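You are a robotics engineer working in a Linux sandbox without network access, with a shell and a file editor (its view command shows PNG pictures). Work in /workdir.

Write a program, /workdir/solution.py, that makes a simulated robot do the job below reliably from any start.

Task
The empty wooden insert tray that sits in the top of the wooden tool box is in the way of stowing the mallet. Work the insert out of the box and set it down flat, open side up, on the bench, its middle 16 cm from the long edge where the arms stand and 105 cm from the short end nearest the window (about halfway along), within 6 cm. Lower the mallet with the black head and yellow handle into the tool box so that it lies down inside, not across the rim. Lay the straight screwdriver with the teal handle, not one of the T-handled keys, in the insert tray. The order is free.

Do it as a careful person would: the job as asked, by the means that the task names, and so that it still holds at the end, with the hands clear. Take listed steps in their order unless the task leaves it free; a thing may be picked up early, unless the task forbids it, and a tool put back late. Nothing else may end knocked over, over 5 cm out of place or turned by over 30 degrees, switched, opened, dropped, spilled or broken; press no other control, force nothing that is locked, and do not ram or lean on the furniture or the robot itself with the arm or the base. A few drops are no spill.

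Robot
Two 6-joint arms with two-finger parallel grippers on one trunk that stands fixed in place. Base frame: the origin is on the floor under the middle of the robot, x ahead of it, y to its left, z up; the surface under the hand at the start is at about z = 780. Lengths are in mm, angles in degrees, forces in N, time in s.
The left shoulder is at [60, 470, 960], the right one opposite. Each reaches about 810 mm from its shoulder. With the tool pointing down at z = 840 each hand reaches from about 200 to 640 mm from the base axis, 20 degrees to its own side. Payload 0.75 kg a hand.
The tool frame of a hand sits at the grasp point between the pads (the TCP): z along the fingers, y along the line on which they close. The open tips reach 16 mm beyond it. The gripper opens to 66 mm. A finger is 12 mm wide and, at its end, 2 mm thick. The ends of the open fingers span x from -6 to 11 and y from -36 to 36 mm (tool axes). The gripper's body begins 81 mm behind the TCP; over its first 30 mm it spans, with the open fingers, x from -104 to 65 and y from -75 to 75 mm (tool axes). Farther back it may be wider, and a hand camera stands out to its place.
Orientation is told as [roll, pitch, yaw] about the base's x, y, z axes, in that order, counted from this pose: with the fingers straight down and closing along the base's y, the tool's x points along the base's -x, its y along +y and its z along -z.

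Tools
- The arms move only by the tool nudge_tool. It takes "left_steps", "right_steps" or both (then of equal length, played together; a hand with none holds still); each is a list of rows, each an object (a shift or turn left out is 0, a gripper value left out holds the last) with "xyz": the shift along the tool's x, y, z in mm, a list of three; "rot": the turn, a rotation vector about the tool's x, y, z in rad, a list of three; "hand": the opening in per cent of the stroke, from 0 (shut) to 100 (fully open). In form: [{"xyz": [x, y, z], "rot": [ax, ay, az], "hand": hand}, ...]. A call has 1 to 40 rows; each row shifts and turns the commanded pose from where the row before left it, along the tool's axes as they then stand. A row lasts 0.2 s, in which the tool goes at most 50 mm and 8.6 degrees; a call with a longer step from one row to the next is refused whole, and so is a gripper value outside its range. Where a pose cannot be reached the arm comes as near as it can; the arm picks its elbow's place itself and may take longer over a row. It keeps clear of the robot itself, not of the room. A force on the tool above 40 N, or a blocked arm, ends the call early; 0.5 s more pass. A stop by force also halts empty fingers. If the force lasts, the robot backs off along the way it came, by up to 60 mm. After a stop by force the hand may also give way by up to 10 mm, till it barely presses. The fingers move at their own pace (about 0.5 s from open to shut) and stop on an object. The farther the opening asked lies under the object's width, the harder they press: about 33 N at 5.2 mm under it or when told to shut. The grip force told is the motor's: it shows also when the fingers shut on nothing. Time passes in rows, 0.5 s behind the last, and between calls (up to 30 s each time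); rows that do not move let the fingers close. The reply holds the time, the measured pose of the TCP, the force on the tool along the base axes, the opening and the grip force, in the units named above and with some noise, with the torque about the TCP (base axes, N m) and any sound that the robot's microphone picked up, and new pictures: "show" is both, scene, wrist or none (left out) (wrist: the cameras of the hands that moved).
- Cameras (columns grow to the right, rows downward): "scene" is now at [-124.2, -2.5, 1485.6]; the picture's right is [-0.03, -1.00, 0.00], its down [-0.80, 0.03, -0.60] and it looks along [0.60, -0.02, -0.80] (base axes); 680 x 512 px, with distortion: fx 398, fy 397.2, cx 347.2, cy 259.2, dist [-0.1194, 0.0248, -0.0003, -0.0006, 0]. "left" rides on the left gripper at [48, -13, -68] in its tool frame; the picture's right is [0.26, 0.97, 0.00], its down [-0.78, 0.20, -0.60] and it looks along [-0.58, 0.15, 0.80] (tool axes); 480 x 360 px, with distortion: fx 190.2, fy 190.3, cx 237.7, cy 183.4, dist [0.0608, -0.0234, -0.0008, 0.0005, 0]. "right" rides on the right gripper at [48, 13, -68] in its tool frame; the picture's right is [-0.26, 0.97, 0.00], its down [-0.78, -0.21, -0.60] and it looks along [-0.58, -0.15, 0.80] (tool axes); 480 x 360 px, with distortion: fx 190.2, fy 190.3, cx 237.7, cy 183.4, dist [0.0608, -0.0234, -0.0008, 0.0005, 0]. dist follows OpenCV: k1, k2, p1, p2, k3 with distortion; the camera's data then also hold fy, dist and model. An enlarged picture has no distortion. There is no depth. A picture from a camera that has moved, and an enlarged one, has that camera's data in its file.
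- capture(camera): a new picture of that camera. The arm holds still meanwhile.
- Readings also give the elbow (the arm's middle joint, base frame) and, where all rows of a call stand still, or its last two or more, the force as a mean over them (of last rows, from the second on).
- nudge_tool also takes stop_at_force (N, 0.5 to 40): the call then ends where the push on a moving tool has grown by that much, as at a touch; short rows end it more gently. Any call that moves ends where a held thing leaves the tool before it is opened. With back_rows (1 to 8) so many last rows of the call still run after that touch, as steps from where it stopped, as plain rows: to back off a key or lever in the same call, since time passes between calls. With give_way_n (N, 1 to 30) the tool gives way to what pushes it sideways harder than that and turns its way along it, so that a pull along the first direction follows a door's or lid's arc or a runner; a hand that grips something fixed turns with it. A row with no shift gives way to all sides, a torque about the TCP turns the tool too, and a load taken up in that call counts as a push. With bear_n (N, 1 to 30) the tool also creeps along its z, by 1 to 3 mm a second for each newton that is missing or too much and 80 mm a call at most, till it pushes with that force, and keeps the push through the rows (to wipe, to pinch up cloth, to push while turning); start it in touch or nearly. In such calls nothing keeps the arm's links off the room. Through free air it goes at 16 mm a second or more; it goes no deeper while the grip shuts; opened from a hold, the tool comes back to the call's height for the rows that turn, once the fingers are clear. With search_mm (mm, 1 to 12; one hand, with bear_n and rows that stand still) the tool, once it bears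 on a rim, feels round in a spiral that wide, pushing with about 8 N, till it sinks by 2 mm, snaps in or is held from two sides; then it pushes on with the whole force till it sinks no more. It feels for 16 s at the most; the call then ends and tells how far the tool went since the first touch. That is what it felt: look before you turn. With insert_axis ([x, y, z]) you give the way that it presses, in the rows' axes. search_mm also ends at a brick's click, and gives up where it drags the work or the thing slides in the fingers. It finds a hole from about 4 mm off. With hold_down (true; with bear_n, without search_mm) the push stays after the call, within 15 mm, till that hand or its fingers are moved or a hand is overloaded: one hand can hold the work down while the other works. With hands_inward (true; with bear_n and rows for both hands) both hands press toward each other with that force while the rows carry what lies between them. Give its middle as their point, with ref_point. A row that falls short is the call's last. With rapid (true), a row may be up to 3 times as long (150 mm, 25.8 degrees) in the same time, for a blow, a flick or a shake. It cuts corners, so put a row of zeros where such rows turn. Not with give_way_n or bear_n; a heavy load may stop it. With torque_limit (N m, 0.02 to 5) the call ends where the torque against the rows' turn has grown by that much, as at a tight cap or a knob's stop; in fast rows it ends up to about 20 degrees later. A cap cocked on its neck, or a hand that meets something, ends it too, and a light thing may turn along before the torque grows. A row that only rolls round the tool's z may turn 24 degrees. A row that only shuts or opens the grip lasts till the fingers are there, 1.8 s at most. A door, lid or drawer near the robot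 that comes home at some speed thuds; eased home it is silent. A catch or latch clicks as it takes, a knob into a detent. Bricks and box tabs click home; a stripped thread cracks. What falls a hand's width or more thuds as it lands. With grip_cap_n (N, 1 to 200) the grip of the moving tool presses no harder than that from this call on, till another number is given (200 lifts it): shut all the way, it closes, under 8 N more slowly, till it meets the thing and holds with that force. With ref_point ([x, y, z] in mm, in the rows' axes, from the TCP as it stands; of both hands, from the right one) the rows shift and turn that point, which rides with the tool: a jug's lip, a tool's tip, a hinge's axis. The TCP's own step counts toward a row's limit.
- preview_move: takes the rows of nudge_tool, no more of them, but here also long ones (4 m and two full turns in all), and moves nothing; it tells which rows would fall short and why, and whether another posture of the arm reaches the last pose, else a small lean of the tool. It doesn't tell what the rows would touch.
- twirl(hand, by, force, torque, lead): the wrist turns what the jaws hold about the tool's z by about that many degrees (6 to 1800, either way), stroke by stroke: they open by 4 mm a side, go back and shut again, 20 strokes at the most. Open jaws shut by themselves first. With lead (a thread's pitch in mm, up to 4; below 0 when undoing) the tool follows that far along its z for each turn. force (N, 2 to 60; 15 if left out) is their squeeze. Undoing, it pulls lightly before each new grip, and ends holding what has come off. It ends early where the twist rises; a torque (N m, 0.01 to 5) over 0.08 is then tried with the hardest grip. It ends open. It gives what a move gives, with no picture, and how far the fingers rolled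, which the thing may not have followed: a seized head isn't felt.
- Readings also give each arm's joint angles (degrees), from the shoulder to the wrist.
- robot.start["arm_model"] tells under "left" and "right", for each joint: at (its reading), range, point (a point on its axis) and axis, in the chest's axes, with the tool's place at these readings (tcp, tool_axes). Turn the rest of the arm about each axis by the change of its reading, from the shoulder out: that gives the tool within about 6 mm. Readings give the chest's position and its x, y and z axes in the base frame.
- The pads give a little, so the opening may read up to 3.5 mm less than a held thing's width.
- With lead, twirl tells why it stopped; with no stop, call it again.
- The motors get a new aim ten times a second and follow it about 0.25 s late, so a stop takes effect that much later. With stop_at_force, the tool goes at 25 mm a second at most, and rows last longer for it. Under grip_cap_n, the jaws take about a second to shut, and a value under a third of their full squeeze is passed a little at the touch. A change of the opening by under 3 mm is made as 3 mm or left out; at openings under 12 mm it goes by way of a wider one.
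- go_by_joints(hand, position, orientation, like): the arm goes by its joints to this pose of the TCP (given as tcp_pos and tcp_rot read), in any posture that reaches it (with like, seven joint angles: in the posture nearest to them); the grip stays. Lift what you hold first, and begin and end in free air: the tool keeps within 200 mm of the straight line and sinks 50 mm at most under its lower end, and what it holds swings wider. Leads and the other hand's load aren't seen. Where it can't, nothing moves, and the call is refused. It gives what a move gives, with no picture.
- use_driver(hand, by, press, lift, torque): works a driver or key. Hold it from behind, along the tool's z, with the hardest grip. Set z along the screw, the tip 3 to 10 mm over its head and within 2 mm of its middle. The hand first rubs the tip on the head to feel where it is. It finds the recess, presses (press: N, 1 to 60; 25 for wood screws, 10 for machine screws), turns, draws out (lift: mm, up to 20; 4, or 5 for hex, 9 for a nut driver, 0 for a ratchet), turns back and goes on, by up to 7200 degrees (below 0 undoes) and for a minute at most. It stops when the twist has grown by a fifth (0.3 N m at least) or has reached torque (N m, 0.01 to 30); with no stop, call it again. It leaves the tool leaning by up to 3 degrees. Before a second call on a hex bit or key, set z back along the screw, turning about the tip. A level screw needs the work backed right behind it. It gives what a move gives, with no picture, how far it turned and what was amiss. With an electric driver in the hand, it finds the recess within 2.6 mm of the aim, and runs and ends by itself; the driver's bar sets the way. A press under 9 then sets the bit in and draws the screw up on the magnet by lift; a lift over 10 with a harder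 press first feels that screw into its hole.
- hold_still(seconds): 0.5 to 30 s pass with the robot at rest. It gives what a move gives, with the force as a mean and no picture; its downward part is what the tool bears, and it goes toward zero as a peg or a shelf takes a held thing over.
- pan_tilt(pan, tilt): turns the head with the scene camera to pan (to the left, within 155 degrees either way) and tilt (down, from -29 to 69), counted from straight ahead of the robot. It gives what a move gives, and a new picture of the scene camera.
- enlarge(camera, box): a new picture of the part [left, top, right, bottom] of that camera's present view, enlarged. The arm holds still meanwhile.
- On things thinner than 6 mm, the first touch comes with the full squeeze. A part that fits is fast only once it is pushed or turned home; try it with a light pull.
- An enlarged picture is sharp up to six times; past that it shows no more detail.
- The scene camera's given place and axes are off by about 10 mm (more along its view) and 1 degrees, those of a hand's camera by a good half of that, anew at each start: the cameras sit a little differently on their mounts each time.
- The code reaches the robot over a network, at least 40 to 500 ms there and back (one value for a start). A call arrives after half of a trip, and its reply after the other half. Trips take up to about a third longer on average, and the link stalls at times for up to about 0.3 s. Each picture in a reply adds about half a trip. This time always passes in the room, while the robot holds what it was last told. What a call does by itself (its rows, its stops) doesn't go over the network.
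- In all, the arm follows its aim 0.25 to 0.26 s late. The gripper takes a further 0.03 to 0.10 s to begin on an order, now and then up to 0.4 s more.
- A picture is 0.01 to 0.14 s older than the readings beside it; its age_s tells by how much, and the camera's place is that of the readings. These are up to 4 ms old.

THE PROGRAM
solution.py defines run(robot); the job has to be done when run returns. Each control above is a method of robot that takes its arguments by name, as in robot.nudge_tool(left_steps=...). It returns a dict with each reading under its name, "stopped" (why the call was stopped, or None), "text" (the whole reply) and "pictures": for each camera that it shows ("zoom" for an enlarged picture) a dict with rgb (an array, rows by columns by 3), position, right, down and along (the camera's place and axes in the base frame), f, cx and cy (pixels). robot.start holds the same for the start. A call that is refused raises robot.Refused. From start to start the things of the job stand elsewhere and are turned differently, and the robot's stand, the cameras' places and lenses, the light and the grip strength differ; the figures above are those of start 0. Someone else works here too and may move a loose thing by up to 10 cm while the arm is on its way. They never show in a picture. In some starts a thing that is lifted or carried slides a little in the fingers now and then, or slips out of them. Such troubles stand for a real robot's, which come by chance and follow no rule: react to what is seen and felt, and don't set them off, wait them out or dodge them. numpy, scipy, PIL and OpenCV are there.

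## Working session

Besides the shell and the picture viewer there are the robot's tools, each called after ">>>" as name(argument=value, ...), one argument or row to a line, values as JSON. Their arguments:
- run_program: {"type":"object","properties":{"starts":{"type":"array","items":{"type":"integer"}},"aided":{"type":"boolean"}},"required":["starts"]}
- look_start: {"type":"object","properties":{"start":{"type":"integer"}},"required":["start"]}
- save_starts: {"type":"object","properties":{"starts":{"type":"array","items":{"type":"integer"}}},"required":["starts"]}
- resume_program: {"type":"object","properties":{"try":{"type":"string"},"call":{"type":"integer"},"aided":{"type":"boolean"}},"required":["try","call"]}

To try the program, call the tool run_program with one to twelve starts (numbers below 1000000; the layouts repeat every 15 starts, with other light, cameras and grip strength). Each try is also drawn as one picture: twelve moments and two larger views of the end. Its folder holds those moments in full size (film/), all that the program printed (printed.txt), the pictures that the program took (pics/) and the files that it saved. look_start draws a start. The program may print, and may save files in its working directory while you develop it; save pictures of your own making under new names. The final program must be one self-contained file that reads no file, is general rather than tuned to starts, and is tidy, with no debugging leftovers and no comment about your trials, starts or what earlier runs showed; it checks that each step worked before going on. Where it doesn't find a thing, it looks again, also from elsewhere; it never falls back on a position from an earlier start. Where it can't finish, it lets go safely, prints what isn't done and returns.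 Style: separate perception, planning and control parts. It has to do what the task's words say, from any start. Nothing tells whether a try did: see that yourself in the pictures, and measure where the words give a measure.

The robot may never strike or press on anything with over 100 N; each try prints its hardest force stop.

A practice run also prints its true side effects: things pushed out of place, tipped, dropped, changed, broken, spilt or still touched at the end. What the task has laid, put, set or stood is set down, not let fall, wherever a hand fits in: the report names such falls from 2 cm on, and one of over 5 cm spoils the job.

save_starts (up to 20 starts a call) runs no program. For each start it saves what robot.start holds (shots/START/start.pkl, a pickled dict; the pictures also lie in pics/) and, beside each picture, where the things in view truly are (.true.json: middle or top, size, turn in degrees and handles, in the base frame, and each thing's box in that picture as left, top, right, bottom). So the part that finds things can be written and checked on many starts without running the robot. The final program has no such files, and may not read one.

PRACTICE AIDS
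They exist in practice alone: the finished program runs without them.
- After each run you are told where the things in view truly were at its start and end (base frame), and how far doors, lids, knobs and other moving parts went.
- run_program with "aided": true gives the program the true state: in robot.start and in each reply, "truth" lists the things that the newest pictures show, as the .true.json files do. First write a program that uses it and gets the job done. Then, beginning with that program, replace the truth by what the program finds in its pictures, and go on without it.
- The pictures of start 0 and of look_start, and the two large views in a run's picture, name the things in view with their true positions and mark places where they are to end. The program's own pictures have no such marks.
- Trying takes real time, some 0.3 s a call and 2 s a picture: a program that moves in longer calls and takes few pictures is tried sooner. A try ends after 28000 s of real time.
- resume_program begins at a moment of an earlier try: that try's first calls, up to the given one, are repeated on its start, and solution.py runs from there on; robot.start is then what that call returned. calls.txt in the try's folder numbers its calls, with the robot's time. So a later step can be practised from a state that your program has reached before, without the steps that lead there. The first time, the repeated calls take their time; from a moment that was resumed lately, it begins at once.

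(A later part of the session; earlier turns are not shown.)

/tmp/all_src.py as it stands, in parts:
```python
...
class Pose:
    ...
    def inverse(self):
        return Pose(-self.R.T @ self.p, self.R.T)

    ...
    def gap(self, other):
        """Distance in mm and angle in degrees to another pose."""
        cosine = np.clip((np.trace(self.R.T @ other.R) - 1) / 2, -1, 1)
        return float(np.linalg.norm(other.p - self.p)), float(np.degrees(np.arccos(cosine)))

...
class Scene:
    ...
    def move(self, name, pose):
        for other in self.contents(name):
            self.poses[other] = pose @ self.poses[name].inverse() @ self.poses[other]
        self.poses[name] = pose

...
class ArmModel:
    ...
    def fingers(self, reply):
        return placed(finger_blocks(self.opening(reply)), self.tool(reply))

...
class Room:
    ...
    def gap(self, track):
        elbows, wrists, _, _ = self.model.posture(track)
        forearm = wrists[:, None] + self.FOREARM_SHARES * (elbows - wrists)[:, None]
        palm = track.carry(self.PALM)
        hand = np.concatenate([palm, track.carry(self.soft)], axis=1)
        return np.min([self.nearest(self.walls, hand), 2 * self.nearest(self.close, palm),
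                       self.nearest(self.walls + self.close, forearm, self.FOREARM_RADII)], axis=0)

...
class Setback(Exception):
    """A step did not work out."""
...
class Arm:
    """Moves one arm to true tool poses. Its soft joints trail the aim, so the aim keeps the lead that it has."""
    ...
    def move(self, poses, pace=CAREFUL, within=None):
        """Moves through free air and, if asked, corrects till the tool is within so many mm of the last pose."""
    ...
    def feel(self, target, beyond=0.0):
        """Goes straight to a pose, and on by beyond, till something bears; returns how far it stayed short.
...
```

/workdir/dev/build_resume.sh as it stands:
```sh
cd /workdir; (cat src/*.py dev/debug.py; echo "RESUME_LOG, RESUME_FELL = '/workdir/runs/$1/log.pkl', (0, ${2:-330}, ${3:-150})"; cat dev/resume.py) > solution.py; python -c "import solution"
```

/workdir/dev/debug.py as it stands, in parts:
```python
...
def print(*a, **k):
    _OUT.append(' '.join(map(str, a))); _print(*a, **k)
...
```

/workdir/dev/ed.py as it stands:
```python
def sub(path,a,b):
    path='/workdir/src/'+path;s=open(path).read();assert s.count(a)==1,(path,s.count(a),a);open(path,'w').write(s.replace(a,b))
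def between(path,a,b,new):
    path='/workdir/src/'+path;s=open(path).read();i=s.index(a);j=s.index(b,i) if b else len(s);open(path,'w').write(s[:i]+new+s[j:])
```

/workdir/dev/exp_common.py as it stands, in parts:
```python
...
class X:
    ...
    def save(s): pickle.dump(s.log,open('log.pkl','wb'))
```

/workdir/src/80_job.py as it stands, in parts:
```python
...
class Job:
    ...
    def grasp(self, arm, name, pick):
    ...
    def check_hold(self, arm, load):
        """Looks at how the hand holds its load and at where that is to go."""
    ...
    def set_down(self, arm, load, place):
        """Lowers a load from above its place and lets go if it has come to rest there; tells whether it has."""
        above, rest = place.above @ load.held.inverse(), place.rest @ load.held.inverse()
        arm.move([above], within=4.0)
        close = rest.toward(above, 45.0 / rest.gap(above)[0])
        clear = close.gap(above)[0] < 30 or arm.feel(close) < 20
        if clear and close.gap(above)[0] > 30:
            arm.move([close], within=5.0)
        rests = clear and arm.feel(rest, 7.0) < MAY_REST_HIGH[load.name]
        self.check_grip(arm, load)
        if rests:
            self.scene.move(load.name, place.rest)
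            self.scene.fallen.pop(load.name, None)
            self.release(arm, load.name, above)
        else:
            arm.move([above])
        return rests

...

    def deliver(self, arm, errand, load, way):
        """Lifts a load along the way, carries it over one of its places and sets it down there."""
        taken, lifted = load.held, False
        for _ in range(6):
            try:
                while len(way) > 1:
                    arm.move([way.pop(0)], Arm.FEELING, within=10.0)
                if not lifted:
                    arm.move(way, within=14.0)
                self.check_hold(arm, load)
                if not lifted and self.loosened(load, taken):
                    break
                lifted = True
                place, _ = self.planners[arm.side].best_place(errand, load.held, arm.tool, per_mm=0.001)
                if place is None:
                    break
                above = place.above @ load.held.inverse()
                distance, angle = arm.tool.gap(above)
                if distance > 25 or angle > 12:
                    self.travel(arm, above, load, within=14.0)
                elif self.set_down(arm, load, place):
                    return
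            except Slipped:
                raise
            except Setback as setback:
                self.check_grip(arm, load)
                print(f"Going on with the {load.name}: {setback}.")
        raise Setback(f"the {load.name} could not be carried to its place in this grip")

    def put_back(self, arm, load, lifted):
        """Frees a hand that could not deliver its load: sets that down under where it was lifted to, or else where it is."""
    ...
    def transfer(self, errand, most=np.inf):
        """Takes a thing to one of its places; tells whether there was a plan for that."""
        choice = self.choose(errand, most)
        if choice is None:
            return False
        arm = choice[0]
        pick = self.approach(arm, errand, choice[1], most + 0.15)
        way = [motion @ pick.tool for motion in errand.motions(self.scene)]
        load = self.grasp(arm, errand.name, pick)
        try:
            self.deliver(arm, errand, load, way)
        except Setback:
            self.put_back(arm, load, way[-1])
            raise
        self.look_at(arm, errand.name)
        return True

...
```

```bash
cd /workdir; cat runs/054_start127/dbg.txt | cut -c1-200 | grep -v -E "locate (mallet|screw)|viewpoint" | head -90; ls runs/054_start127/pics | grep png | tr '\n' ' '
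```

```text
[2] move1 l [ 300.1 520.1 1150. ] x180 t0>-180 off [1.2 0.8 0.2] 0.5 lead [ 1.3 -0.3 0.7] F [-10. -2. -13.] w 27.0
[7] move1 r [ 300.1 -519.9 1150. ] x180 t0>-180 off [ 0.9 -0.7 -0.5] 0.6 lead [-1.2 0.9 -3. ] F [ 4. -2. 7.] w 26.7
[12] hand l [-5. 6. 1.5] [ 3.6 3.2 -2.6]
[12] hand r [-3.7 7.8 2.3] [-1.1 1.4 2.7]
[12] hand l [0.2 5.5 1.8] [ 3.7 3.4 -2.5]
[12] hand r [-4.5 4. 2.4] [-1.2 1.6 2.6]
[12] calibrate True [ 0.2 -1.9 -12.7 -0.6 1.8 -0.8] (3s)
[13] bench [269.3, -724.0, 780.0] [0.0, 0.0, -1.1] goal [448.9 322.9 780. ] (6s)
[14] locate box True [433.4 -27.2 780. ] -1.3
[14] locate tray True [429.4 57.1 847.1] -2.6 (6s)
[18] move1 r [ 342.9 -187.1 1060. ] x-135 t20>-135 off [ 2.4 -2.6 -3. ] 1.2 lead [0.8 5. 4. ] F [ -9. -10. -6.] w 65.6
[19] hand r [-10.2 1.8 1.6] [-2.7 1.2 2.4]
[19] locate tray True [424.6 50.4 837.7] -3.0 (7s)
[19] pick r tray_pull 0.93 [429.5 -43.7 864.8] x179 t13>166
[21] move1 r [412.2 -39.5 942.8] x179 t13>166 off [-1.7 -2.4 -6.3] 0.6 lead [-0.2 3.1 3.8] F [-17. -23. -6.] w 65.6
[22] hand r [-12.9 2.9 1.1] [-2.1 1.6 2.4]
[22] locate tray True [422.8 50.3 837.4] -2.8 (6s)
[25] move1 r [419.3 -42.3 899.1] x179 t13>168 off [ 0.4 0. -0.8] 0.1 lead [2. 2.9 5. ] F [-17. -21. -1.] w 39.7
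[27] feel 1.7 r [427.4 -43.9 864. ] x179 t13>168 off [-0.8 -0.5 1.6] 0.3 lead [-1.1 0.4 0.3] F [1. 4. 6.] w 39.7
[28] jaws 0 -> 5.7 F [-12. -14. 2.] grip 33.4 dz 1.1
[30] feel -1.3 r [ 425.1 -121.5 866.3] x179 t13>168 off [ 0.9 -1.3 1.2] 0.2 lead [-0.9 1.5 18.9] F [19. 20. -3.] w 5.7
[32] move1 r [ 408.4 -119.1 945.4] x179 t13>168 off [ 3.4 1. -0.1] 0.5 lead [-1. 4.4 25.1] F [ -1. -4. -10.] w 26.7
[33] move2 r [ 300.1 -519.9 1150. ] x180 t0>-180 off [ 1.7 2.6 11.3] 1.5 lead [-1.6 -0.2 3.2] F [ -9. 2. -13.] w 26.7
[34] locate tray True [423. -30.4 838.8] -2.2 (5s)
[38] move2 l [ 536.4 195.1 1060. ] x12 t20>150 off [ -2.2 -2.7 -11.7] 1.2 lead [ 1.9 -0. 5.2] F [-19. 12. -10.] w 65.9
[39] hand l [ 4.5 -4.2 -1. ] [ 2.4 4.2 -3.8]
[39] locate tray True [418.4 -30. 844.6] -2.1 (6s)
[39] pick l tray_pick 1.07 [449.3 65. 852.8] x-180 t22>172
[42] move3 l [419.9 69.1 927. ] x-180 t22>172 off [ 0.7 -1. 0.2] 0.1 lead [ 1.5 -5.9 5.7] F [-11. 15. -1.] w 65.9
[43] hand l [ 2.4 -0.6 -0.3] [ 4.4 3.2 -3.1]
[43] locate tray True [422.8 -30.3 840.7] -2.0 (6s)
[45] move1 l [441. 65.9 883.6] x180 t22>174 off [-1.6 1.5 -0. ] 0.4 lead [ 2.1 -6.1 5.2] F [-14. 14. 1.] w 40.0
[47] feel 1.7 l [454.2 64.5 850.1] x180 t22>174 off [0.1 0.3 1.8] 0.4 lead [ 2.2 -4.8 3. ] F [-14. 15. 4.] w 40.0
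[48] jaws 0 -> 5.7 F [-6. 7. 5.] grip 32.8 dz -0.3
[49] move1 l [456.6 63.6 872.3] x179 t11>179 off [ 1.6 2.7 -7.8] 0.7 lead [-0.3 -6.7 11.4] F [-18. 19. -7.] w 5.7
[51] STOP row 4 (left hand): passed its limit at 40 N (the readings are from after the
Going on with the tray: the left arm stopped: stopped in row 4 (left hand): the force on the tool passed its limit at 40 N (the readings are from after the stop); the commanded pose is now the measure
[52] STOP row 3 (left hand): passed its limit at 40 N (the readings are from after the
Going on with the tray: the left arm stopped: stopped in row 3 (left hand): the force on the tool passed its limit at 40 N (the readings are from after the stop); the commanded pose is now the measure
[53] STOP row 4 (left hand): passed its limit at 40 N (the readings are from after the
Going on with the tray: the left arm stopped: stopped in row 4 (left hand): the force on the tool passed its limit at 40 N (the readings are from after the stop); the commanded pose is now the measure
[54] STOP row 4 (left hand): passed its limit at 40 N (the readings are from after the
Going on with the tray: the left arm stopped: stopped in row 4 (left hand): the force on the tool passed its limit at 40 N (the readings are from after the stop); the commanded pose is now the measure
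[55] STOP row 4 (left hand): passed its limit at 40 N (the readings are from after the
Going on with the tray: the left arm stopped: stopped in row 4 (left hand): the force on the tool passed its limit at 40 N (the readings are from after the stop); the commanded pose is now the measure
[56] STOP row 4 (left hand): passed its limit at 40 N (the readings are from after the
Going on with the tray: the left arm stopped: stopped in row 4 (left hand): the force on the tool passed its limit at 40 N (the readings are from after the stop); the commanded pose is now the measure
[56] route tray [[440, 98, 886], [428, 109, 987], [448, 127, 1055]]
[57] STOP row 9 (left hand): passed its limit at 40 N (the readings are from after the
[59] STOP row 5 (left hand): changed li
[61] STOP row 5 (left hand): changed li
[64] feel 77.3 l [427.2 109.6 790. ] x-177 t14>-86 off [ 0.8 2.1 79.5] 1.4 lead [ 0.2 0.3 -1.3] F [-14. 14. -3.] w 7.0
[66] move1 l [ 428. 111.7 1008. ] x-176 t14>-83 off [ 3.5 -2.5 6.5] 1.1 lead [ 0.5 -1.8 -3. ] F [-23. 23. -11.] w 26.7
Trying again: the tray could not be carried to its place in this grip.
[67] move1 l [ 300.1 520.1 1150. ] x180 t0>-180 off [4.9 3.2 1.4] 1.3 lead [-6.2 -3.5 6.1] F [ 2. -1. -10.] w 26.7
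[68] locate tray True [403.9 19.7 800. ] 4.5 (5s)
[72] move1 l [ 300.1 54.4 1060. ] x120 t0>-180 off [-5.1 -0.6 -1.9] 1.5 lead [ 1.5 -6.3 -4.9] F [-12. 19. -11.] w 65.9
[73] hand l [0.3 2.3 0.4] [ 3.7 2.6 -3.1]
[73] locate tray True [403.9 20.4 798.8] 4.0 (7s)
[73] pick r tray_pull 0.40 [410.2 -74.4 820.9] x-176 t9>-176
[74] move1 l [ 300.1 520.1 1150. ] x180 t0>-180 off [2.1 2.3 2.3] 1.5 lead [-0.1 -4.1 -1.7] F [-10. -2. -13.] w 65.9
[77] move2 r [398.3 -75.4 900. ] x-176 t9>-176 off [ 2.2 2.6 -3.1] 0.2 lead [-1.3 5.6 25.9] F [ 5. 9. -4.] w 65.6
[78] hand r [-12.3 3.4 2.8] [-2.2 1.2 2.5]
[78] locate tray True [401.7 20.4 799.5] 4.3 (6s)
[81] move1 r [402.6 -74.8 857.3] x-176 t9>-176 off [-0.2 0.8 -1.1] 0.2 lead [-0.8 6. 5.9] F [-14. -15. 2.] w 39.7
[83] STOP row 7 (right hand): changed l
[86] feel 8.7 r [408.3 -74.4 821.8] x-176 t9>-176 off [-1.1 0.6 9.3] 0.1 lead [ 0.7 1. -0.1] F [-6. -7. -2.] w 39.7
[87] jaws 0 -> 5.7 F [-0. 1. 0.] grip 33.0 dz 2.8
[89] feel -0.4 r [408.4 -94.7 833.6] x-176 t9>-176 off [-0.6 -0.5 -0.6] 0.2 lead [ 4.1 2.8 17.6] F [16. 20. -7.] w 5.7
[91] move1 r [395.2 -96. 912. ] x-176 t9>-177 off [ 4.3 -0.1 0.2] 0.7 lead [ 0.5 4.9 16.6] F [-2. -2. -8.] w 26.7
[92] move2 r [ 300.1 -519.9 1150. ] x180 t0>-180 off [-3.3 2.9 5.4] 1.4 lead [ 4.5 -0.6 0.4] F [-10. 3. -13.] w 26.7
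[93] locate tray True [401.4 -3.3 799.8] 5.2 (6s)
[97] move1 l [ 335.1 -6.2 1060. ] x-178 t20>120 off [-3.8 1.3 -4. ] 1.7 lead [ 2.1 -11.1 -6.4] F [-12. 21. -10.] w 65.9
[98] hand l [-0.9 1.6 -3.2] [ 4. 3.2 -3.1]
[98] locate tray True [404.5 -3.3 804. ] 4.6 (6s)
[98] pick l screwdriver_pick 0.53 [616.6 305.4 802.2] x76 t31>98
[100] move2 l [611.9 336.4 853.4] x76 t31>98 off [-0.7 -4.5 -0.4] 1.8 lead [ 1.5 -1.6 -7.7] F [-22. 2. 2.] w 65.9
[101] hand l [-4.8 0.7 -4.3] [ 2.6 1.7 -5.6]
[104] move1 l [616.4 343.6 832.9] x76 t31>98 off [-0.6 0.3 -1.1] 0.6 lead [ 0.1 1.9 -9.1] F [-23. 1. 4.] w 35.9
[106] feel 1.8 l [619.1 325. 802.2] x76 t31>98 off [1.7 1.3 1.5] 0.3 lead [ -2. -3.3 -10. ] F [-22. 4. 7.] w 36.2
[107] touch [621.4 326.2 803.7] F [-17. 5. 11.]
[108] jaws 0 -> 15.9 F [-12. 2. 7.] grip 33.6 dz -5.8
[109] move1 l [619.1 325. 848.2] x76 t31>98 off [-1.8 -0.7 -9.1] 0.3 lead [ 3. -2.4 21.3] F [ 3. -0. -10.] w 15.9
[110] locate tray True [402.1 -3.3 803.7] 5.1 (6s)
[111] held screwdriver [13.3 2.8 14.5] d [-0.4 -0.8 1.6] hand [-1.9 3.1 -1.8 0.2 0.1 0.3] tilt 0.7
[111] route screwdriver [[617, 324, 840], [569, 337, 1032], [368, 17, 1005], [388, -12, 872]] (3s)
[112] move3 l [388.1 -12.1 871.8] x41 t30>74 off [-2.7 5.8 1.9] 1.6 lead [ 2.3 -8.6 -1.9] F [-15. 16. 1.] w 15.9
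[113] hand l [-6.1 1.8 -2.4] [ 3.2 1.3 -6.6]
[113] locate tray True [402.9 -3.9 802.5] 5.0 (6s)
[114] held screwdriver [12.9 3.1 15.9] d [ 0.2 -0.9 -1.2] hand [-0. 0. 0. -0. 0. 0.] tilt 8.2
068_scene.png 072_left.png 074_left.png 078_right.png 080_right.png 081_scene.png 082_scene.png 083_scene.png 084_zoom.png 086_zoom.png 090_right.png 090_scene.png 094_right.png 094_scene.png 108_scene.png 109_zoom.png 110_zoom.png 114_left.png 114_scene.png 119_left.png 119_scene.png 147_scene.png 148_zoom.png 149_zoom.png 153_left.png 153_scene.png 159_right.png 159_scene.png 175_scene.png 176_zoom.png 177_zoom.png 180_left.png 180_scene.png 183_left.png 183_scene.png 192_left.png 192_scene.png 193_zoom.png 195_left.png 195_scene.png 196_zoom.png 205_left.png 205_scene.png 207_scene.png 208_zoom.png 211_left.png 211_scene.png 213_scene.png 216_left.png 216_scene.png 220_right.png 220_scene.png 225_left.png 225_scene.png 234_left.png 234_scene.png 235_zoom.png 244_left.png 244_scene.png 246_scene.png 247_zoom.png 250_left.png 250_scene.png 252_scene.png 255_left.png 255_scene.png 259_right.png 259_scene.png 
```

View /workdir/runs/054_start127/film.png

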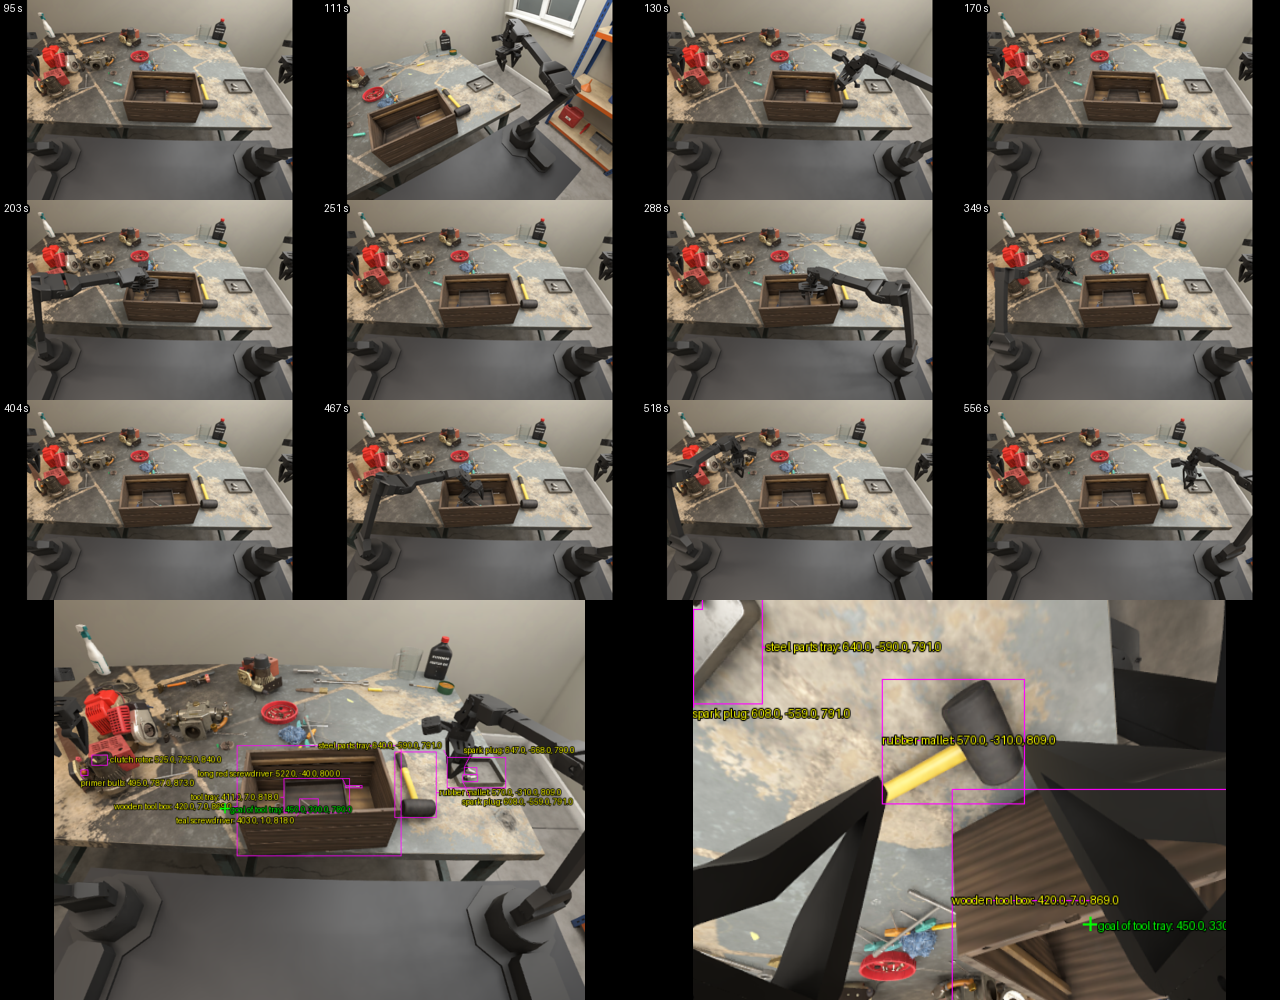

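```bash
cd /workdir; cat > /tmp/e.py <<'EOF'
import sys; sys.path.insert(0,'dev')
from ed import *
sub('80_job.py', '''    def deliver(self, arm, errand, load, way):
        """Lifts a load along the way, carries it over one of its places and sets it down there."""
        taken, lifted = load.held, False
        for _ in range(6):
            try:
                while len(way) > 1:
                    arm.move([way.pop(0)], Arm.FEELING, within=5.0)
                if not lifted:
                    arm.move(way, within=14.0)
'''.replace('within=5.0','within=10.0'), '''    def thread(self, arm, load, way):
        """Feels a load through poses in a tight place, making up for how it gives in the fingers."""
        for pose in way:
            for _ in range(3):
                if arm.feel(pose @ load.held.inverse()) > 15:
                    raise Setback(f"the {load.name} has caught on something")
                self.check_hold(arm, load)
                distance, angle = pose.gap(arm.tool @ load.held)
                if distance < 10 and angle < 5:
                    break

    def deliver(self, arm, errand, load, raised):
        """Lifts a load with the tool to that pose, carries it over one of its places and sets it down there."""
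        taken, lifted = load.held, False
        for _ in range(6):
            try:
                if not lifted:
                    arm.move([raised], within=14.0)
''')
sub('80_job.py', '''        way = [motion @ pick.tool for motion in errand.motions(self.scene)]
        load = self.grasp(arm, errand.name, pick)
        try:
            self.deliver(arm, errand, load, way)
        except Setback:
            self.put_back(arm, load, way[-1])
            raise
''', '''        way = [motion @ pick.tool @ pick.held for motion in errand.motions(self.scene)]
        load, raised = self.grasp(arm, errand.name, pick), pick.tool
        try:
            if len(way) > 1:
                self.thread(arm, load, way)
            raised = way[-1] @ load.held.inverse()
            self.deliver(arm, errand, load, raised)
        except Setback:
            self.put_back(arm, load, raised)
            raise
''')
EOF
python /tmp/e.py; sh dev/build_resume.sh 023_start127 50 206; sed -n 76,92p runs/054_start127/calls.txt
```

```text
76 153.5 s nudge_tool
77 154.9 s nudge_tool
78 156.4 s nudge_tool
79 157.6 s nudge_tool
80 159.2 s nudge_tool
81 162.7 s nudge_tool
82 163.8 s nudge_tool
83 165.4 s nudge_tool
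84 169.3 s nudge_tool
85 170.3 s pan_tilt
86 176.2 s enlarge
87 177.5 s enlarge
88 180.1 s nudge_tool
89 185.3 s nudge_tool
90 186.0 s nudge_tool
91 194.7 s nudge_tool
92 201.3 s nudge_tool
```

>>> resume_program(
  try="054_start127",
  call=85,
)

```text
start 127: the program ran to its end; ended at 307 s after 71 calls; force stops 1, the hardest at 40 N; side effects: tool tray doesn't lie flat; picture: runs/055_start127/film.png
truly, at the start (base frame, mm): tool tray middle [440.0, 69.0, 942.0], turned -90.0 degrees; stone workbench top [900.0, 340.0, 780.0], turned -90.0 degrees; rubber mallet middle [570.0, -310.0, 809.0], turned -177.0 degrees; wooden tool box middle [447.0, -20.0, 869.0], turned -90.0 degrees; teal screwdriver middle [636.0, 349.0, 789.0], turned 68.0 degrees; tool tray top [440.0, 69.0, 934.0], turned -90.0 degrees; long T-handle hex key middle [424.0, 50.0, 795.0], turned -96.0 degrees; 13 mm spanner middle [494.0, 34.0, 794.0], turned -78.0 degrees; long red screwdriver middle [535.0, -78.0, 800.0], turned -91.0 degrees
truly, at the end (base frame, mm): tool tray middle [429.0, -17.0, 874.0], turned -89.0 degrees; stone workbench top [900.0, 340.0, 780.0], turned -90.0 degrees; rubber mallet middle [570.0, -310.0, 809.0], turned -177.0 degrees; wooden tool box middle [445.0, -19.0, 869.0], turned -89.0 degrees; teal screwdriver middle [636.0, 349.0, 789.0], turned 68.0 degrees; tool tray top [424.0, -17.0, 868.0], turned -89.0 degrees; long T-handle hex key middle [421.0, 51.0, 795.0], turned -96.0 degrees; 13 mm spanner middle [497.0, 34.0, 794.0], turned -73.0 degrees; long red screwdriver middle [542.0, -75.0, 800.0], turned -89.0 degrees; long T-spanner middle [802.0, 36.0, 796.0], turned 16.0 degrees; blue rag middle [820.0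, 117.0, 793.0]; 3 mm T-handle hex key middle [814.0, 2.0, 787.0], turned -117.0 degrees
truly, parts that move: primer bulb slides from 0 (shut) to 6 (open) mm: -0 at the start, -0 to -0 on the way, -0 at the end; clutch rotor turns from 0 (shut) to 360 (open) degrees: -0 at the start, -0 to -0 on the way, -0 at the end
Trying again: the tray has caught on something.
Trying again: the left arm has no clear way.
Trying again: the left arm has no clear way.
Trying again: the left arm has no clear way.
Trying again: the left arm has no clear way.
Trying again: the left arm has no clear way.
Trying again: the left arm has no clear way.
Trying again: the left arm has no clear way.
Trying again: the left arm has no clear way.
Trying again: the left arm has no clear way.
Trying again: the left arm has no clear way.
Trying again: the left arm has no clear way.
Trying again: the left arm has no clear way.
Trying again: the left arm has no clear way.
Trying again: the left arm has no clear way.
Trying again: the left arm has no clear way.
Trying again: the left arm has no clear way.
Trying again: the left arm has no clear way.
Trying again: the left arm has no clear way.
Trying again: the left arm has no clear way.
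Trying again: the left arm has no clear way.
Trying again: the left arm has no clear way.
Trying again: the left arm has no clear way.
Trying again: the left arm has no clear way.
Trying again: the left arm has no clear way.
Trying again: the left arm has no clear way.
Trying again: the left arm has no clear way.
Trying again: the left arm has no clear way.
Trying again: the left arm has no clear way.
Trying again: the left arm has no clear way.
Not done: the insert tray is not in its place on the bench; the mallet does not lie in the tool box; the screwdriver does not lie in the tray.
```

```bash
cd /workdir; cat runs/055_start127/dbg.txt | cut -c1-200 | grep -v -E "locate (mallet|screw)|viewpoint|no clear" | head -60; ls runs/055_start127/pics | grep png | tr '\n' ' '; cat src/25_robot_shape.py | head -70; sed -n 75,168p src/50_kinematics.py
```

```text
[2] move1 l [ 300.1 520.1 1150. ] x180 t0>-180 off [ 1.7 0.8 -2.1] 0.4 lead [-4.2 -1.3 1.2] F [10. 3. 8.] w 65.9
[7] move1 r [ 300.1 -519.9 1150. ] x180 t0>-180 off [ 1.4 -1.3 -1.9] 0.8 lead [-4.1 1.8 0.5] F [12. -3. 10.] w 26.7
[12] hand l [ 3. 10.6 0.8] [ 3.4 2.8 -2.5]
[12] hand r [-4.2 -2.7 2.1] [-1.2 1.5 2.9]
[12] hand l [1.3 5.3 1.6] [ 3.6 3.2 -2.3]
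[12] hand r [-4.7 2.4 2.4] [-1.2 1.7 2.8]
[12] calibrate True [ 4.4 -1.5 -11.9 -0.6 1.6 -1. ]
[13] bench [271.9, -722.9, 780.0] [0.0, 0.0, -1.0] goal [449.7 324.2 780. ] (5s)
[14] locate box True [434.2 -28.2 780. ] -1.0
[14] locate tray True [448.4 -60.1 872.7] -1.8 (5s)
[18] move1 l [ 335.1 -6.2 1060. ] x-178 t20>120 off [-0.3 2.8 -9.6] 1.9 lead [ 2.3 -5.4 6.8] F [-10. 19. -8.] w 65.9
[19] hand l [-0.3 0.8 -3.4] [ 4.3 3. -3. ]
[19] locate tray True [426. -29.6 838.1] -2.1 (7s)
[19] pick l tray_pick 1.10 [446.3 65.5 852.6] x179 t22>174
[21] move1 l [416. 68.8 926.5] x179 t22>174 off [-5.6 1.2 2.2] 0.9 lead [ 3.5 1.3 -2.4] F [ 2. -4. 6.] w 65.9
[22] hand l [ 3.4 0.4 -1.3] [ 4.5 2.9 -3.5]
[22] locate tray True [425.2 -29.4 838.4] -2.0 (6s)
[24] move1 l [431.8 67. 886.7] x179 t22>175 off [-0.6 -0.6 2.8] 0.5 lead [ 4.1 -0.5 -0.3] F [-1. 0. 5.] w 40.0
[26] feel 0.6 l [445.5 65.7 853.4] x179 t22>175 off [ 1.5 -0.6 1.3] 0.3 lead [ 4.2 -2.6 3.4] F [-10. 12. 3.] w 40.0
[27] jaws 0 -> 5.7 F [-5. 5. 6.] grip 33.1 dz -1.3
[32] feel 7.4 l [448.9 64.3 878.4] x179 t11>179 off [ 1.7 3.4 -5.1] 0.9 lead [ 1.1 -6.3 11.5] F [-14. 17. -6.] w 5.7
[33] held tray [-2.8 -0.2 -4.2 -0.2 -7.9 -0.1] tilt 26.6
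[35] STOP row 3 (left hand): changed li
[35] feel 2.7 l [455.6 64.3 877. ] x179 t3>-176 off [ 0.2 -4.2 -8.9] 0.8 lead [0. 0. 0.] F [ 10. -11. 2.] w 5.7
[36] held tray [ 0.4 0.4 -4. 0.2 -5.8 -0. ] tilt 28.9
[38] feel 1.0 l [458.8 64. 877.3] x179 t3>-4 off [ 0.5 0.7 -1.5] 0.4 lead [ 1.1 -1.3 -2.5] F [-26. 21. -5.] w 5.7
[39] held tray [-1.5 -0.1 -2.6 0.9 -1. -0.1] tilt 33.5
[41] STOP row 14 (left hand): changed l
[43] STOP row 3 (left hand): changed li
[48] STOP row 2 (left hand): changed li
[48] feel -2.4 l [448.8 64.8 961.7] x179 t4>9 off [-0.5 0.9 2.4] 0.2 lead [0. 0. 0.] F [-26. 24. -12.] w 5.7
[49] held tray [ 0.3 -0.3 2.7 -0.4 1.1 1.2] tilt 35.3
[51] STOP row 2 (left hand): passed its limit at 40 N (the readings are from after the
[52] feel 112.1 l [ 450.1 126.7 1057.6] x178 t3>19 off [ -1.7 -58.1 -96.2] 2.4 lead [-0.1 -3. 2.6] F [-22. 21. -10.] w 5.7
[52] route tray None (4s)
[54] STOP row 7 (left hand): changed li
[56] STOP row 8 (left hand): changed li
[59] feel 84.5 l [448.4 68.6 790. ] x180 t4>-2 off [-2.1 1.8 87.4] 2.0 lead [ 1.4 -1.6 -1.4] F [-20. 19. -5.] w 5.7
[61] move1 l [ 446.3 70.4 1008. ] x-180 t6>-16 off [ 3.9 -4.8 -13.5] 2.2 lead [ 1.8 -0.3 16.2] F [-18. 16. -7.] w 26.7
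Trying again: the tray has caught on something.
[62] move1 l [ 300.1 520.1 1150. ] x180 t0>-180 off [ 1.2 4.6 -0.8] 1.3 lead [-1.1 -3.7 28.7] F [ 2. 0. -9.] w 26.7
[63] locate tray True [430.5 -52. 941. ] -0.6 (5s)
[67] move1 l [ 399.5 130.7 1060. ] x135 t20>135 off [-1.7 0.4 -2.8] 1.7 lead [ 4.6 -7.5 19.7] F [-11. 12. -7.] w 65.6
[68] hand l [ 4. -0.6 -1. ] [ 4.2 2.9 -3.4]
[68] locate tray True [415.6 -25.8 860.3] 0.7 (7s)
[68] pick l tray_pick 1.23 [437.1 68.9 874.7] x180 t14>-176
[70] move1 l [418.1 67.5 952.4] x180 t14>-176 off [-0.9 -1. -0.7] 0.6 lead [ 2.9 -3. 16.8] F [-14. 18. -5.] w 65.6
[71] hand l [ 4.3 -3. -1. ] [ 5. 3.7 -3.1]
[71] locate tray True [430.5 -69.4 929.7] 1.3 (6s)
[71] pick l tray_pick 1.13 [ 360.6 -46.1 1017.2] x125 t58>61
Not done: the insert tray is not in its place on the bench; the mallet does not lie in the tool box; the screwdriver does not lie in the tray.
111_scene.png 115_left.png 117_left.png 120_right.png 123_right.png 124_scene.png 125_scene.png 126_scene.png 127_zoom.png 128_zoom.png 132_left.png 132_scene.png 136_left.png 136_scene.png 148_left.png 148_scene.png 151_left.png 151_scene.png 154_left.png 154_scene.png 165_left.png 165_scene.png 180_scene.png 181_zoom.png 182_zoom.png 185_left.png 185_scene.png 188_left.png 188_scene.png # ----------------------------------------------------------------------------
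# What the robot looks like (its hand in the tool frame, its stand in the base frame)
# ----------------------------------------------------------------------------

SIDES = ("left", "right")
TIP, STROKE, PAD_MIDDLE = 17.0, 66.0, 3.0
PALM_BLOCKS = [Block((-28, -75, -116), (26, 75, -81)), Block((-104, -26, -140), (-28, 26, -84)),
               Block((42, -24, -88), (65, 24, -67)), Block((-36, -36, -215), (36, 36, -116))]
STAND_FRONT = 182.0
STAND_BLOCKS = [Block((-200, -640, 700), (STAND_FRONT, 640, 838))] + [
    Block((-30, s * 385, 838), (145, s * 555, 985)) for s in (-1, 1)]


def finger_blocks(opening):
    """Both fingers, in steps from the tip back."""
    steps = ((TIP, 2, -4, 10, 7), (2, -14, -8, 15, 14), (-14, -30, -11, 18, 23),
             (-30, -44, -13, 23, 31), (-44, -81, -18, 30, 42))
    return [Block((x0, s * opening / 2, z0), (x1, s * (opening / 2 + thick), z1))
            for s in (-1, 1) for z0, z1, x0, x1, thick in steps]


def fingertips(opening):
    return np.array([(x, s * (opening / 2 + 1), TIP) for x in (-3, 9) for s in (-1, 1)])


def finger_edges(side, opening):
    """The fingers' outline as the camera on that hand sees it."""
    near, y, end = (-1 if side == "left" else 1), opening / 2 + 1.2, 20.7
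    edges = [((8.2, near * (y - 2.5), end), (13.2, near * (y + 8.7), -5)), ((8.2, -near * y, end), (14, -near * y, -5))]
    for s in (-1, 1):
        edges += [((8.2, s * y, end), (-2.8, s * y, end)), ((-2.8, s * y, end), (-10, s * y, -20))]
    return edges


def read_pose(reply, side):
    angles = Rotation.from_euler("xyz", reply[side + "_tcp_rot"], degrees=True)
    return Pose(reply[side + "_tcp_pos"], angles.as_matrix() @ TOOL_DOWN)


class ArmModel:
    """One arm's links, and how far its hand and its camera lie from where the readings put them."""

    SAG = 10.0

    def __init__(self, start, side):
        self.side = side
        model = start["arm_model"][side]
        points = np.array(model["point"]) + start["chest position"]
        self.shoulder, elbow, wrist = points[1], points[3], points[5]
        self.upper, self.fore = np.linalg.norm(elbow - self.shoulder), np.linalg.norm(wrist - elbow)
        self.hand = np.linalg.norm(np.array(model["tcp"]) + start["chest position"] - wrist)
        self.sense = np.sign(model["axis"][0][2])
        self.limits = np.array(model["range"])[[0, 1, 3, 4, 5, 6]]
        self.crook = np.radians(model["at"][3]) - np.arccos(unit(elbow - self.shoulder) @ unit(wrist - elbow))
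        self.offset, self.twist = np.zeros(3), np.eye(3)
        self.camera = read_pose(start, side).inverse() @ told_pose(start["pictures"][side])

    def facing(self, points, turns):
        """For tool poses, the turn about the vertical that takes the base's x into the plane of the arm."""
        x, y, _ = (points - self.hand * turns[..., 2] - self.shoulder).T
        return Rotation.from_rotvec(np.multiply.outer(np.arctan2(y, x), UP)).as_matrix()

    def tool(self, reply):
        read = read_pose(reply, self.side)
        facing = self.facing(read.p, read.R)
        return Pose(read.p + facing @ self.offset, facing @ self.twist @ facing.T @ read.R)

    def opening(self, reply):
        return reply[self.side + "_gripper_width"]


def leaning_tool(position, yaw, pitch=0.0, roll=0.0):
    """A tool pose with its x toward yaw; pitch leans the wrist that way, roll leans it sideways."""
    return Pose(position, turn(UP, yaw + 180) @ turn([1, 0, 0], roll) @ turn([0, 1, 0], -pitch) @ TOOL_DOWN)


def backed(tool, distance):
    return tool.shifted(-distance * tool.R[:, 2])


class Router:
    """Finds poses from start to goal between which an arm keeps a clearance, or near either end what it has there."""

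    MOST_TURN = 160.0  # on one leg, so that the sense of the turn is beyond doubt

    def __init__(self, room, start, goal, clearance):
        self.room, self.start, self.goal, self.clearance = room, start, goal, clearance
        self.ends = Track([start, goal], 1e4, 360.0)
        self.end_gaps, self.least_reach = room.gap(self.ends) - 3, min(0.4, room.reach(self.ends).min() - 0.05)

    @staticmethod
    def length(a, b):
        distance, angle = a.gap(b)
        return np.hypot(distance, 1.5 * angle) + 15

    def cost(self, a, b):
        """The length of a straight leg, weighted by its lack of room and height; infinite if it is barred."""
        track = Track([a, b], 30.0, 12.0)
        reach = self.room.reach(track)
        if reach.min() < self.least_reach or a.gap(b)[1] > self.MOST_TURN:
            return np.inf
        gap = self.room.gap(track)
        least_gap = (self.end_gaps + 0.2 * np.linalg.norm(track.p[:, None] - self.ends.p, axis=2)).min(axis=1)
        if (gap < np.minimum(least_gap, self.clearance)).any():
            return np.inf
        unease = (np.maximum(0, 1 - gap / 45) ** 2 * 12 + np.maximum(0, 1 - reach) ** 2 * 4
                  + np.clip((BENCH_Z + 200 - track.p[:, 2]) / 200, 0, 1) * 3)
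        return self.length(a, b) * (1 + unease.mean())

    def lowest(self):
        """The lowest way that goes straight up, across and straight down; None if all such are barred."""
        start, goal = self.start, self.goal
        middle = Pose((start.p + goal.p) / 2, start.toward(goal, 0.5).R)
        for top in max(start.p[2], goal.p[2]) + np.array([0, 5, 10, 20, 35, 50]):
            for half_turn in (middle.R, turn(UP, 180) @ middle.R):
                way = [start, *(Pose((*pose.p[:2], top), pose.R) for pose in (start, Pose(middle.p, half_turn), goal)), goal]
                if self.room.reach(Track(way)).min() > self.least_reach and all(
                        np.isfinite(self.cost(a, b)) for a, b in zip(way, way[1:])):
                    return way
        return None

    def stations(self, count):
        """Start, goal and roomy poses around them, turned about the vertical."""
        rng, start, goal = np.random.default_rng(1), self.start, self.goal
        nodes = [start, goal]
        for _ in range(count * 12):
            base = nodes[rng.integers(2)]
            inward = (self.room.model.shoulder - base.p) * [1, 1, 0]
            if rng.random() < 0.4:
                position, spin = base.p + inward * rng.uniform(0, 0.3) + UP * rng.uniform(10, 200), rng.normal(0, 10)
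            else:
                position = start.p + rng.random() * (goal.p - start.p) + inward * rng.uniform(0, 0.35) + rng.normal(0, 50, 3)
                position[2], spin = rng.uniform(BENCH_Z + 100, BENCH_Z + 340), rng.uniform(-180, 180)
            node = Pose(position, turn(UP, spin) @ base.R)
            if self.room.ease([node], 0.45) > 0.45:
                nodes.append(node)
                if len(nodes) == count:
                    break
        return nodes

    def roomiest(self, count):
        """The cheapest way over so many stations; None if there is none."""
        start, goal = self.start, self.goal
        if self.cost(start, goal) < (8.0 if start.gap(goal)[0] < 160 else 1.15) * self.length(start, goal):
            return [start, goal]
        nodes = self.stations(count)
        costs = np.array([[self.length(a, b) for b in nodes] for a in nodes])
        known = np.zeros(costs.shape, bool)
        for _ in range(1500):
            total, before = dijkstra(costs, indices=0, return_predecessors=True)
            if not np.isfinite(total[1]):
                return None
            path = [1]
            while path[0] != 0:
                path.insert(0, before[path[0]])
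            unknown = [(i, j) for i, j in zip(path, path[1:]) if not known[i, j]]
            if not unknown:
                return [nodes[i] for i in path]
            for i, j in unknown:
                costs[i, j] = costs[j, i] = self.cost(nodes[i], nodes[j])
                known[i, j] = known[j, i] = True
        return None
```

```bash
cd /workdir; python - <<'EOF'
from PIL import Image
fs=['154_left','165_left','188_left']
W=Image.new('RGB',(1440,840))
for i,f in enumerate(fs):
    W.paste(Image.open(f'/workdir/runs/055_start127/pics/{f}.png').convert('RGB'),(i*480,0))
    W.paste(Image.open(f'/workdir/runs/055_start127/pics/{f.replace("left","scene")}.png').convert('RGB').crop((240,130,480,370)).resize((480,480),Image.BICUBIC),(i*480,360))
W.save('/workdir/view/m.png')
import pickle,sys
L=pickle.load(open('/workdir/runs/055_start127/log.pkl','rb'))
for i,(c,k,r) in enumerate(L['log'][38:53],39):
    rows=k.get('left_steps',[])
    import numpy as np
    print(i,c,len(rows),np.round(np.sum([x.get('xyz',[0,0,0]) for x in rows],axis=0),1),{a:b for a,b in k.items() if 'steps' not in a},r['left_tcp_pos'],r['left_tcp_rot'],r['left_force'],r['left_torque'],(r['stopped'] or '')[:50])
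EOF
```

```text
39 nudge_tool 1 [0 0 0] {'show': 'both'} [456.6, 66.7, 877.0] [-5.2, 4.2, 2.3] [-24.0, 22.2, -6.6] [0.07, -0.41, 0.09] 
40 nudge_tool 6 [  0.9  -4.3 -27.3] {} [456.7, 66.8, 885.0] [-4.9, 4.5, 2.1] [2.3, -3.0, -7.1] [0.39, -0.05, -0.02] 
41 nudge_tool 16 [ 16.4  -7.  -77.1] {'stop_at_force': 12.0} [450.1, 68.5, 939.4] [-5.3, 4.7, 2.4] [6.9, -6.8, 4.5] [0.52, 0.34, -0.06] stopped in row 14 (left hand): the force on the to
42 nudge_tool 3 [  1.2  -3.1 -14. ] {} [450.2, 68.7, 945.2] [-5.2, 4.7, 2.5] [-21.7, 20.7, -10.3] [-0.08, -0.25, 0.0] 
43 nudge_tool 5 [  6.1  -4.  -23.4] {'stop_at_force': 12.0} [450.7, 68.2, 945.4] [-5.2, 4.5, 2.7] [2.5, -3.7, 2.2] [0.49, 0.26, -0.04] stopped in row 3 (left hand): the force on the too
44 nudge_tool 4 [  2.4  -3.6 -19.8] {} [449.2, 67.3, 939.8] [-5.5, 5.2, 2.3] [-1.4, 1.8, -12.9] [0.08, -0.46, 0.06] 
45 nudge_tool 2 [ 1.7 -0.8 -8.1] {} [449.2, 67.4, 951.7] [-5.8, 4.9, 2.3] [-6.0, 4.6, -12.3] [0.08, -0.43, 0.02] 
46 nudge_tool 3 [  4.   -1.4 -10.8] {'stop_at_force': 12.0} [447.3, 68.0, 957.7] [-5.6, 5.1, 3.0] [-0.2, 1.7, -13.4] [-0.1, -0.27, 0.07] 
47 nudge_tool 2 [ 1.6 -1.5 -5. ] {} [446.6, 67.5, 964.0] [-5.9, 4.9, 2.9] [5.5, -5.4, -10.0] [0.12, -0.37, 0.06] 
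48 nudge_tool 2 [-0.1  0.2  7.8] {'stop_at_force': 12.0} [445.6, 67.7, 965.3] [-5.7, 4.9, 2.7] [-26.3, 24.5, -12.3] [-0.08, -0.33, 0.01] stopped in row 2 (left hand): the force on the too
49 nudge_tool 1 [0 0 0] {'show': 'both'} [445.7, 67.6, 965.3] [-5.7, 4.9, 2.7] [-3.7, 3.7, -2.6] [0.09, -0.05, 0.0] 
50 nudge_tool 3 [  2.    4.3 -13.8] {} [445.1, 71.0, 961.9] [-4.9, 5.6, 2.9] [26.1, -24.4, 2.8] [0.11, -0.04, 0.02] 
51 nudge_tool 2 [ 0.2  3.5 -7.2] {} [443.8, 74.2, 960.6] [-4.3, 6.0, 3.0] [-26.2, 25.5, -11.9] [-0.1, -0.25, 0.01] stopped in row 2 (left hand): the force on the too
52 nudge_tool 1 [-1.  -6.9 -4.3] {} [445.7, 70.7, 962.7] [-5.1, 5.2, 2.9] [-21.9, 20.9, -10.0] [0.61, 0.16, -0.03] 
53 nudge_tool 2 [0.7 1.6 3.6] {} [445.7, 69.6, 951.9] [-4.9, 5.4, 2.8] [19.0, -18.3, 4.3] [0.56, 0.17, 0.0] 
```

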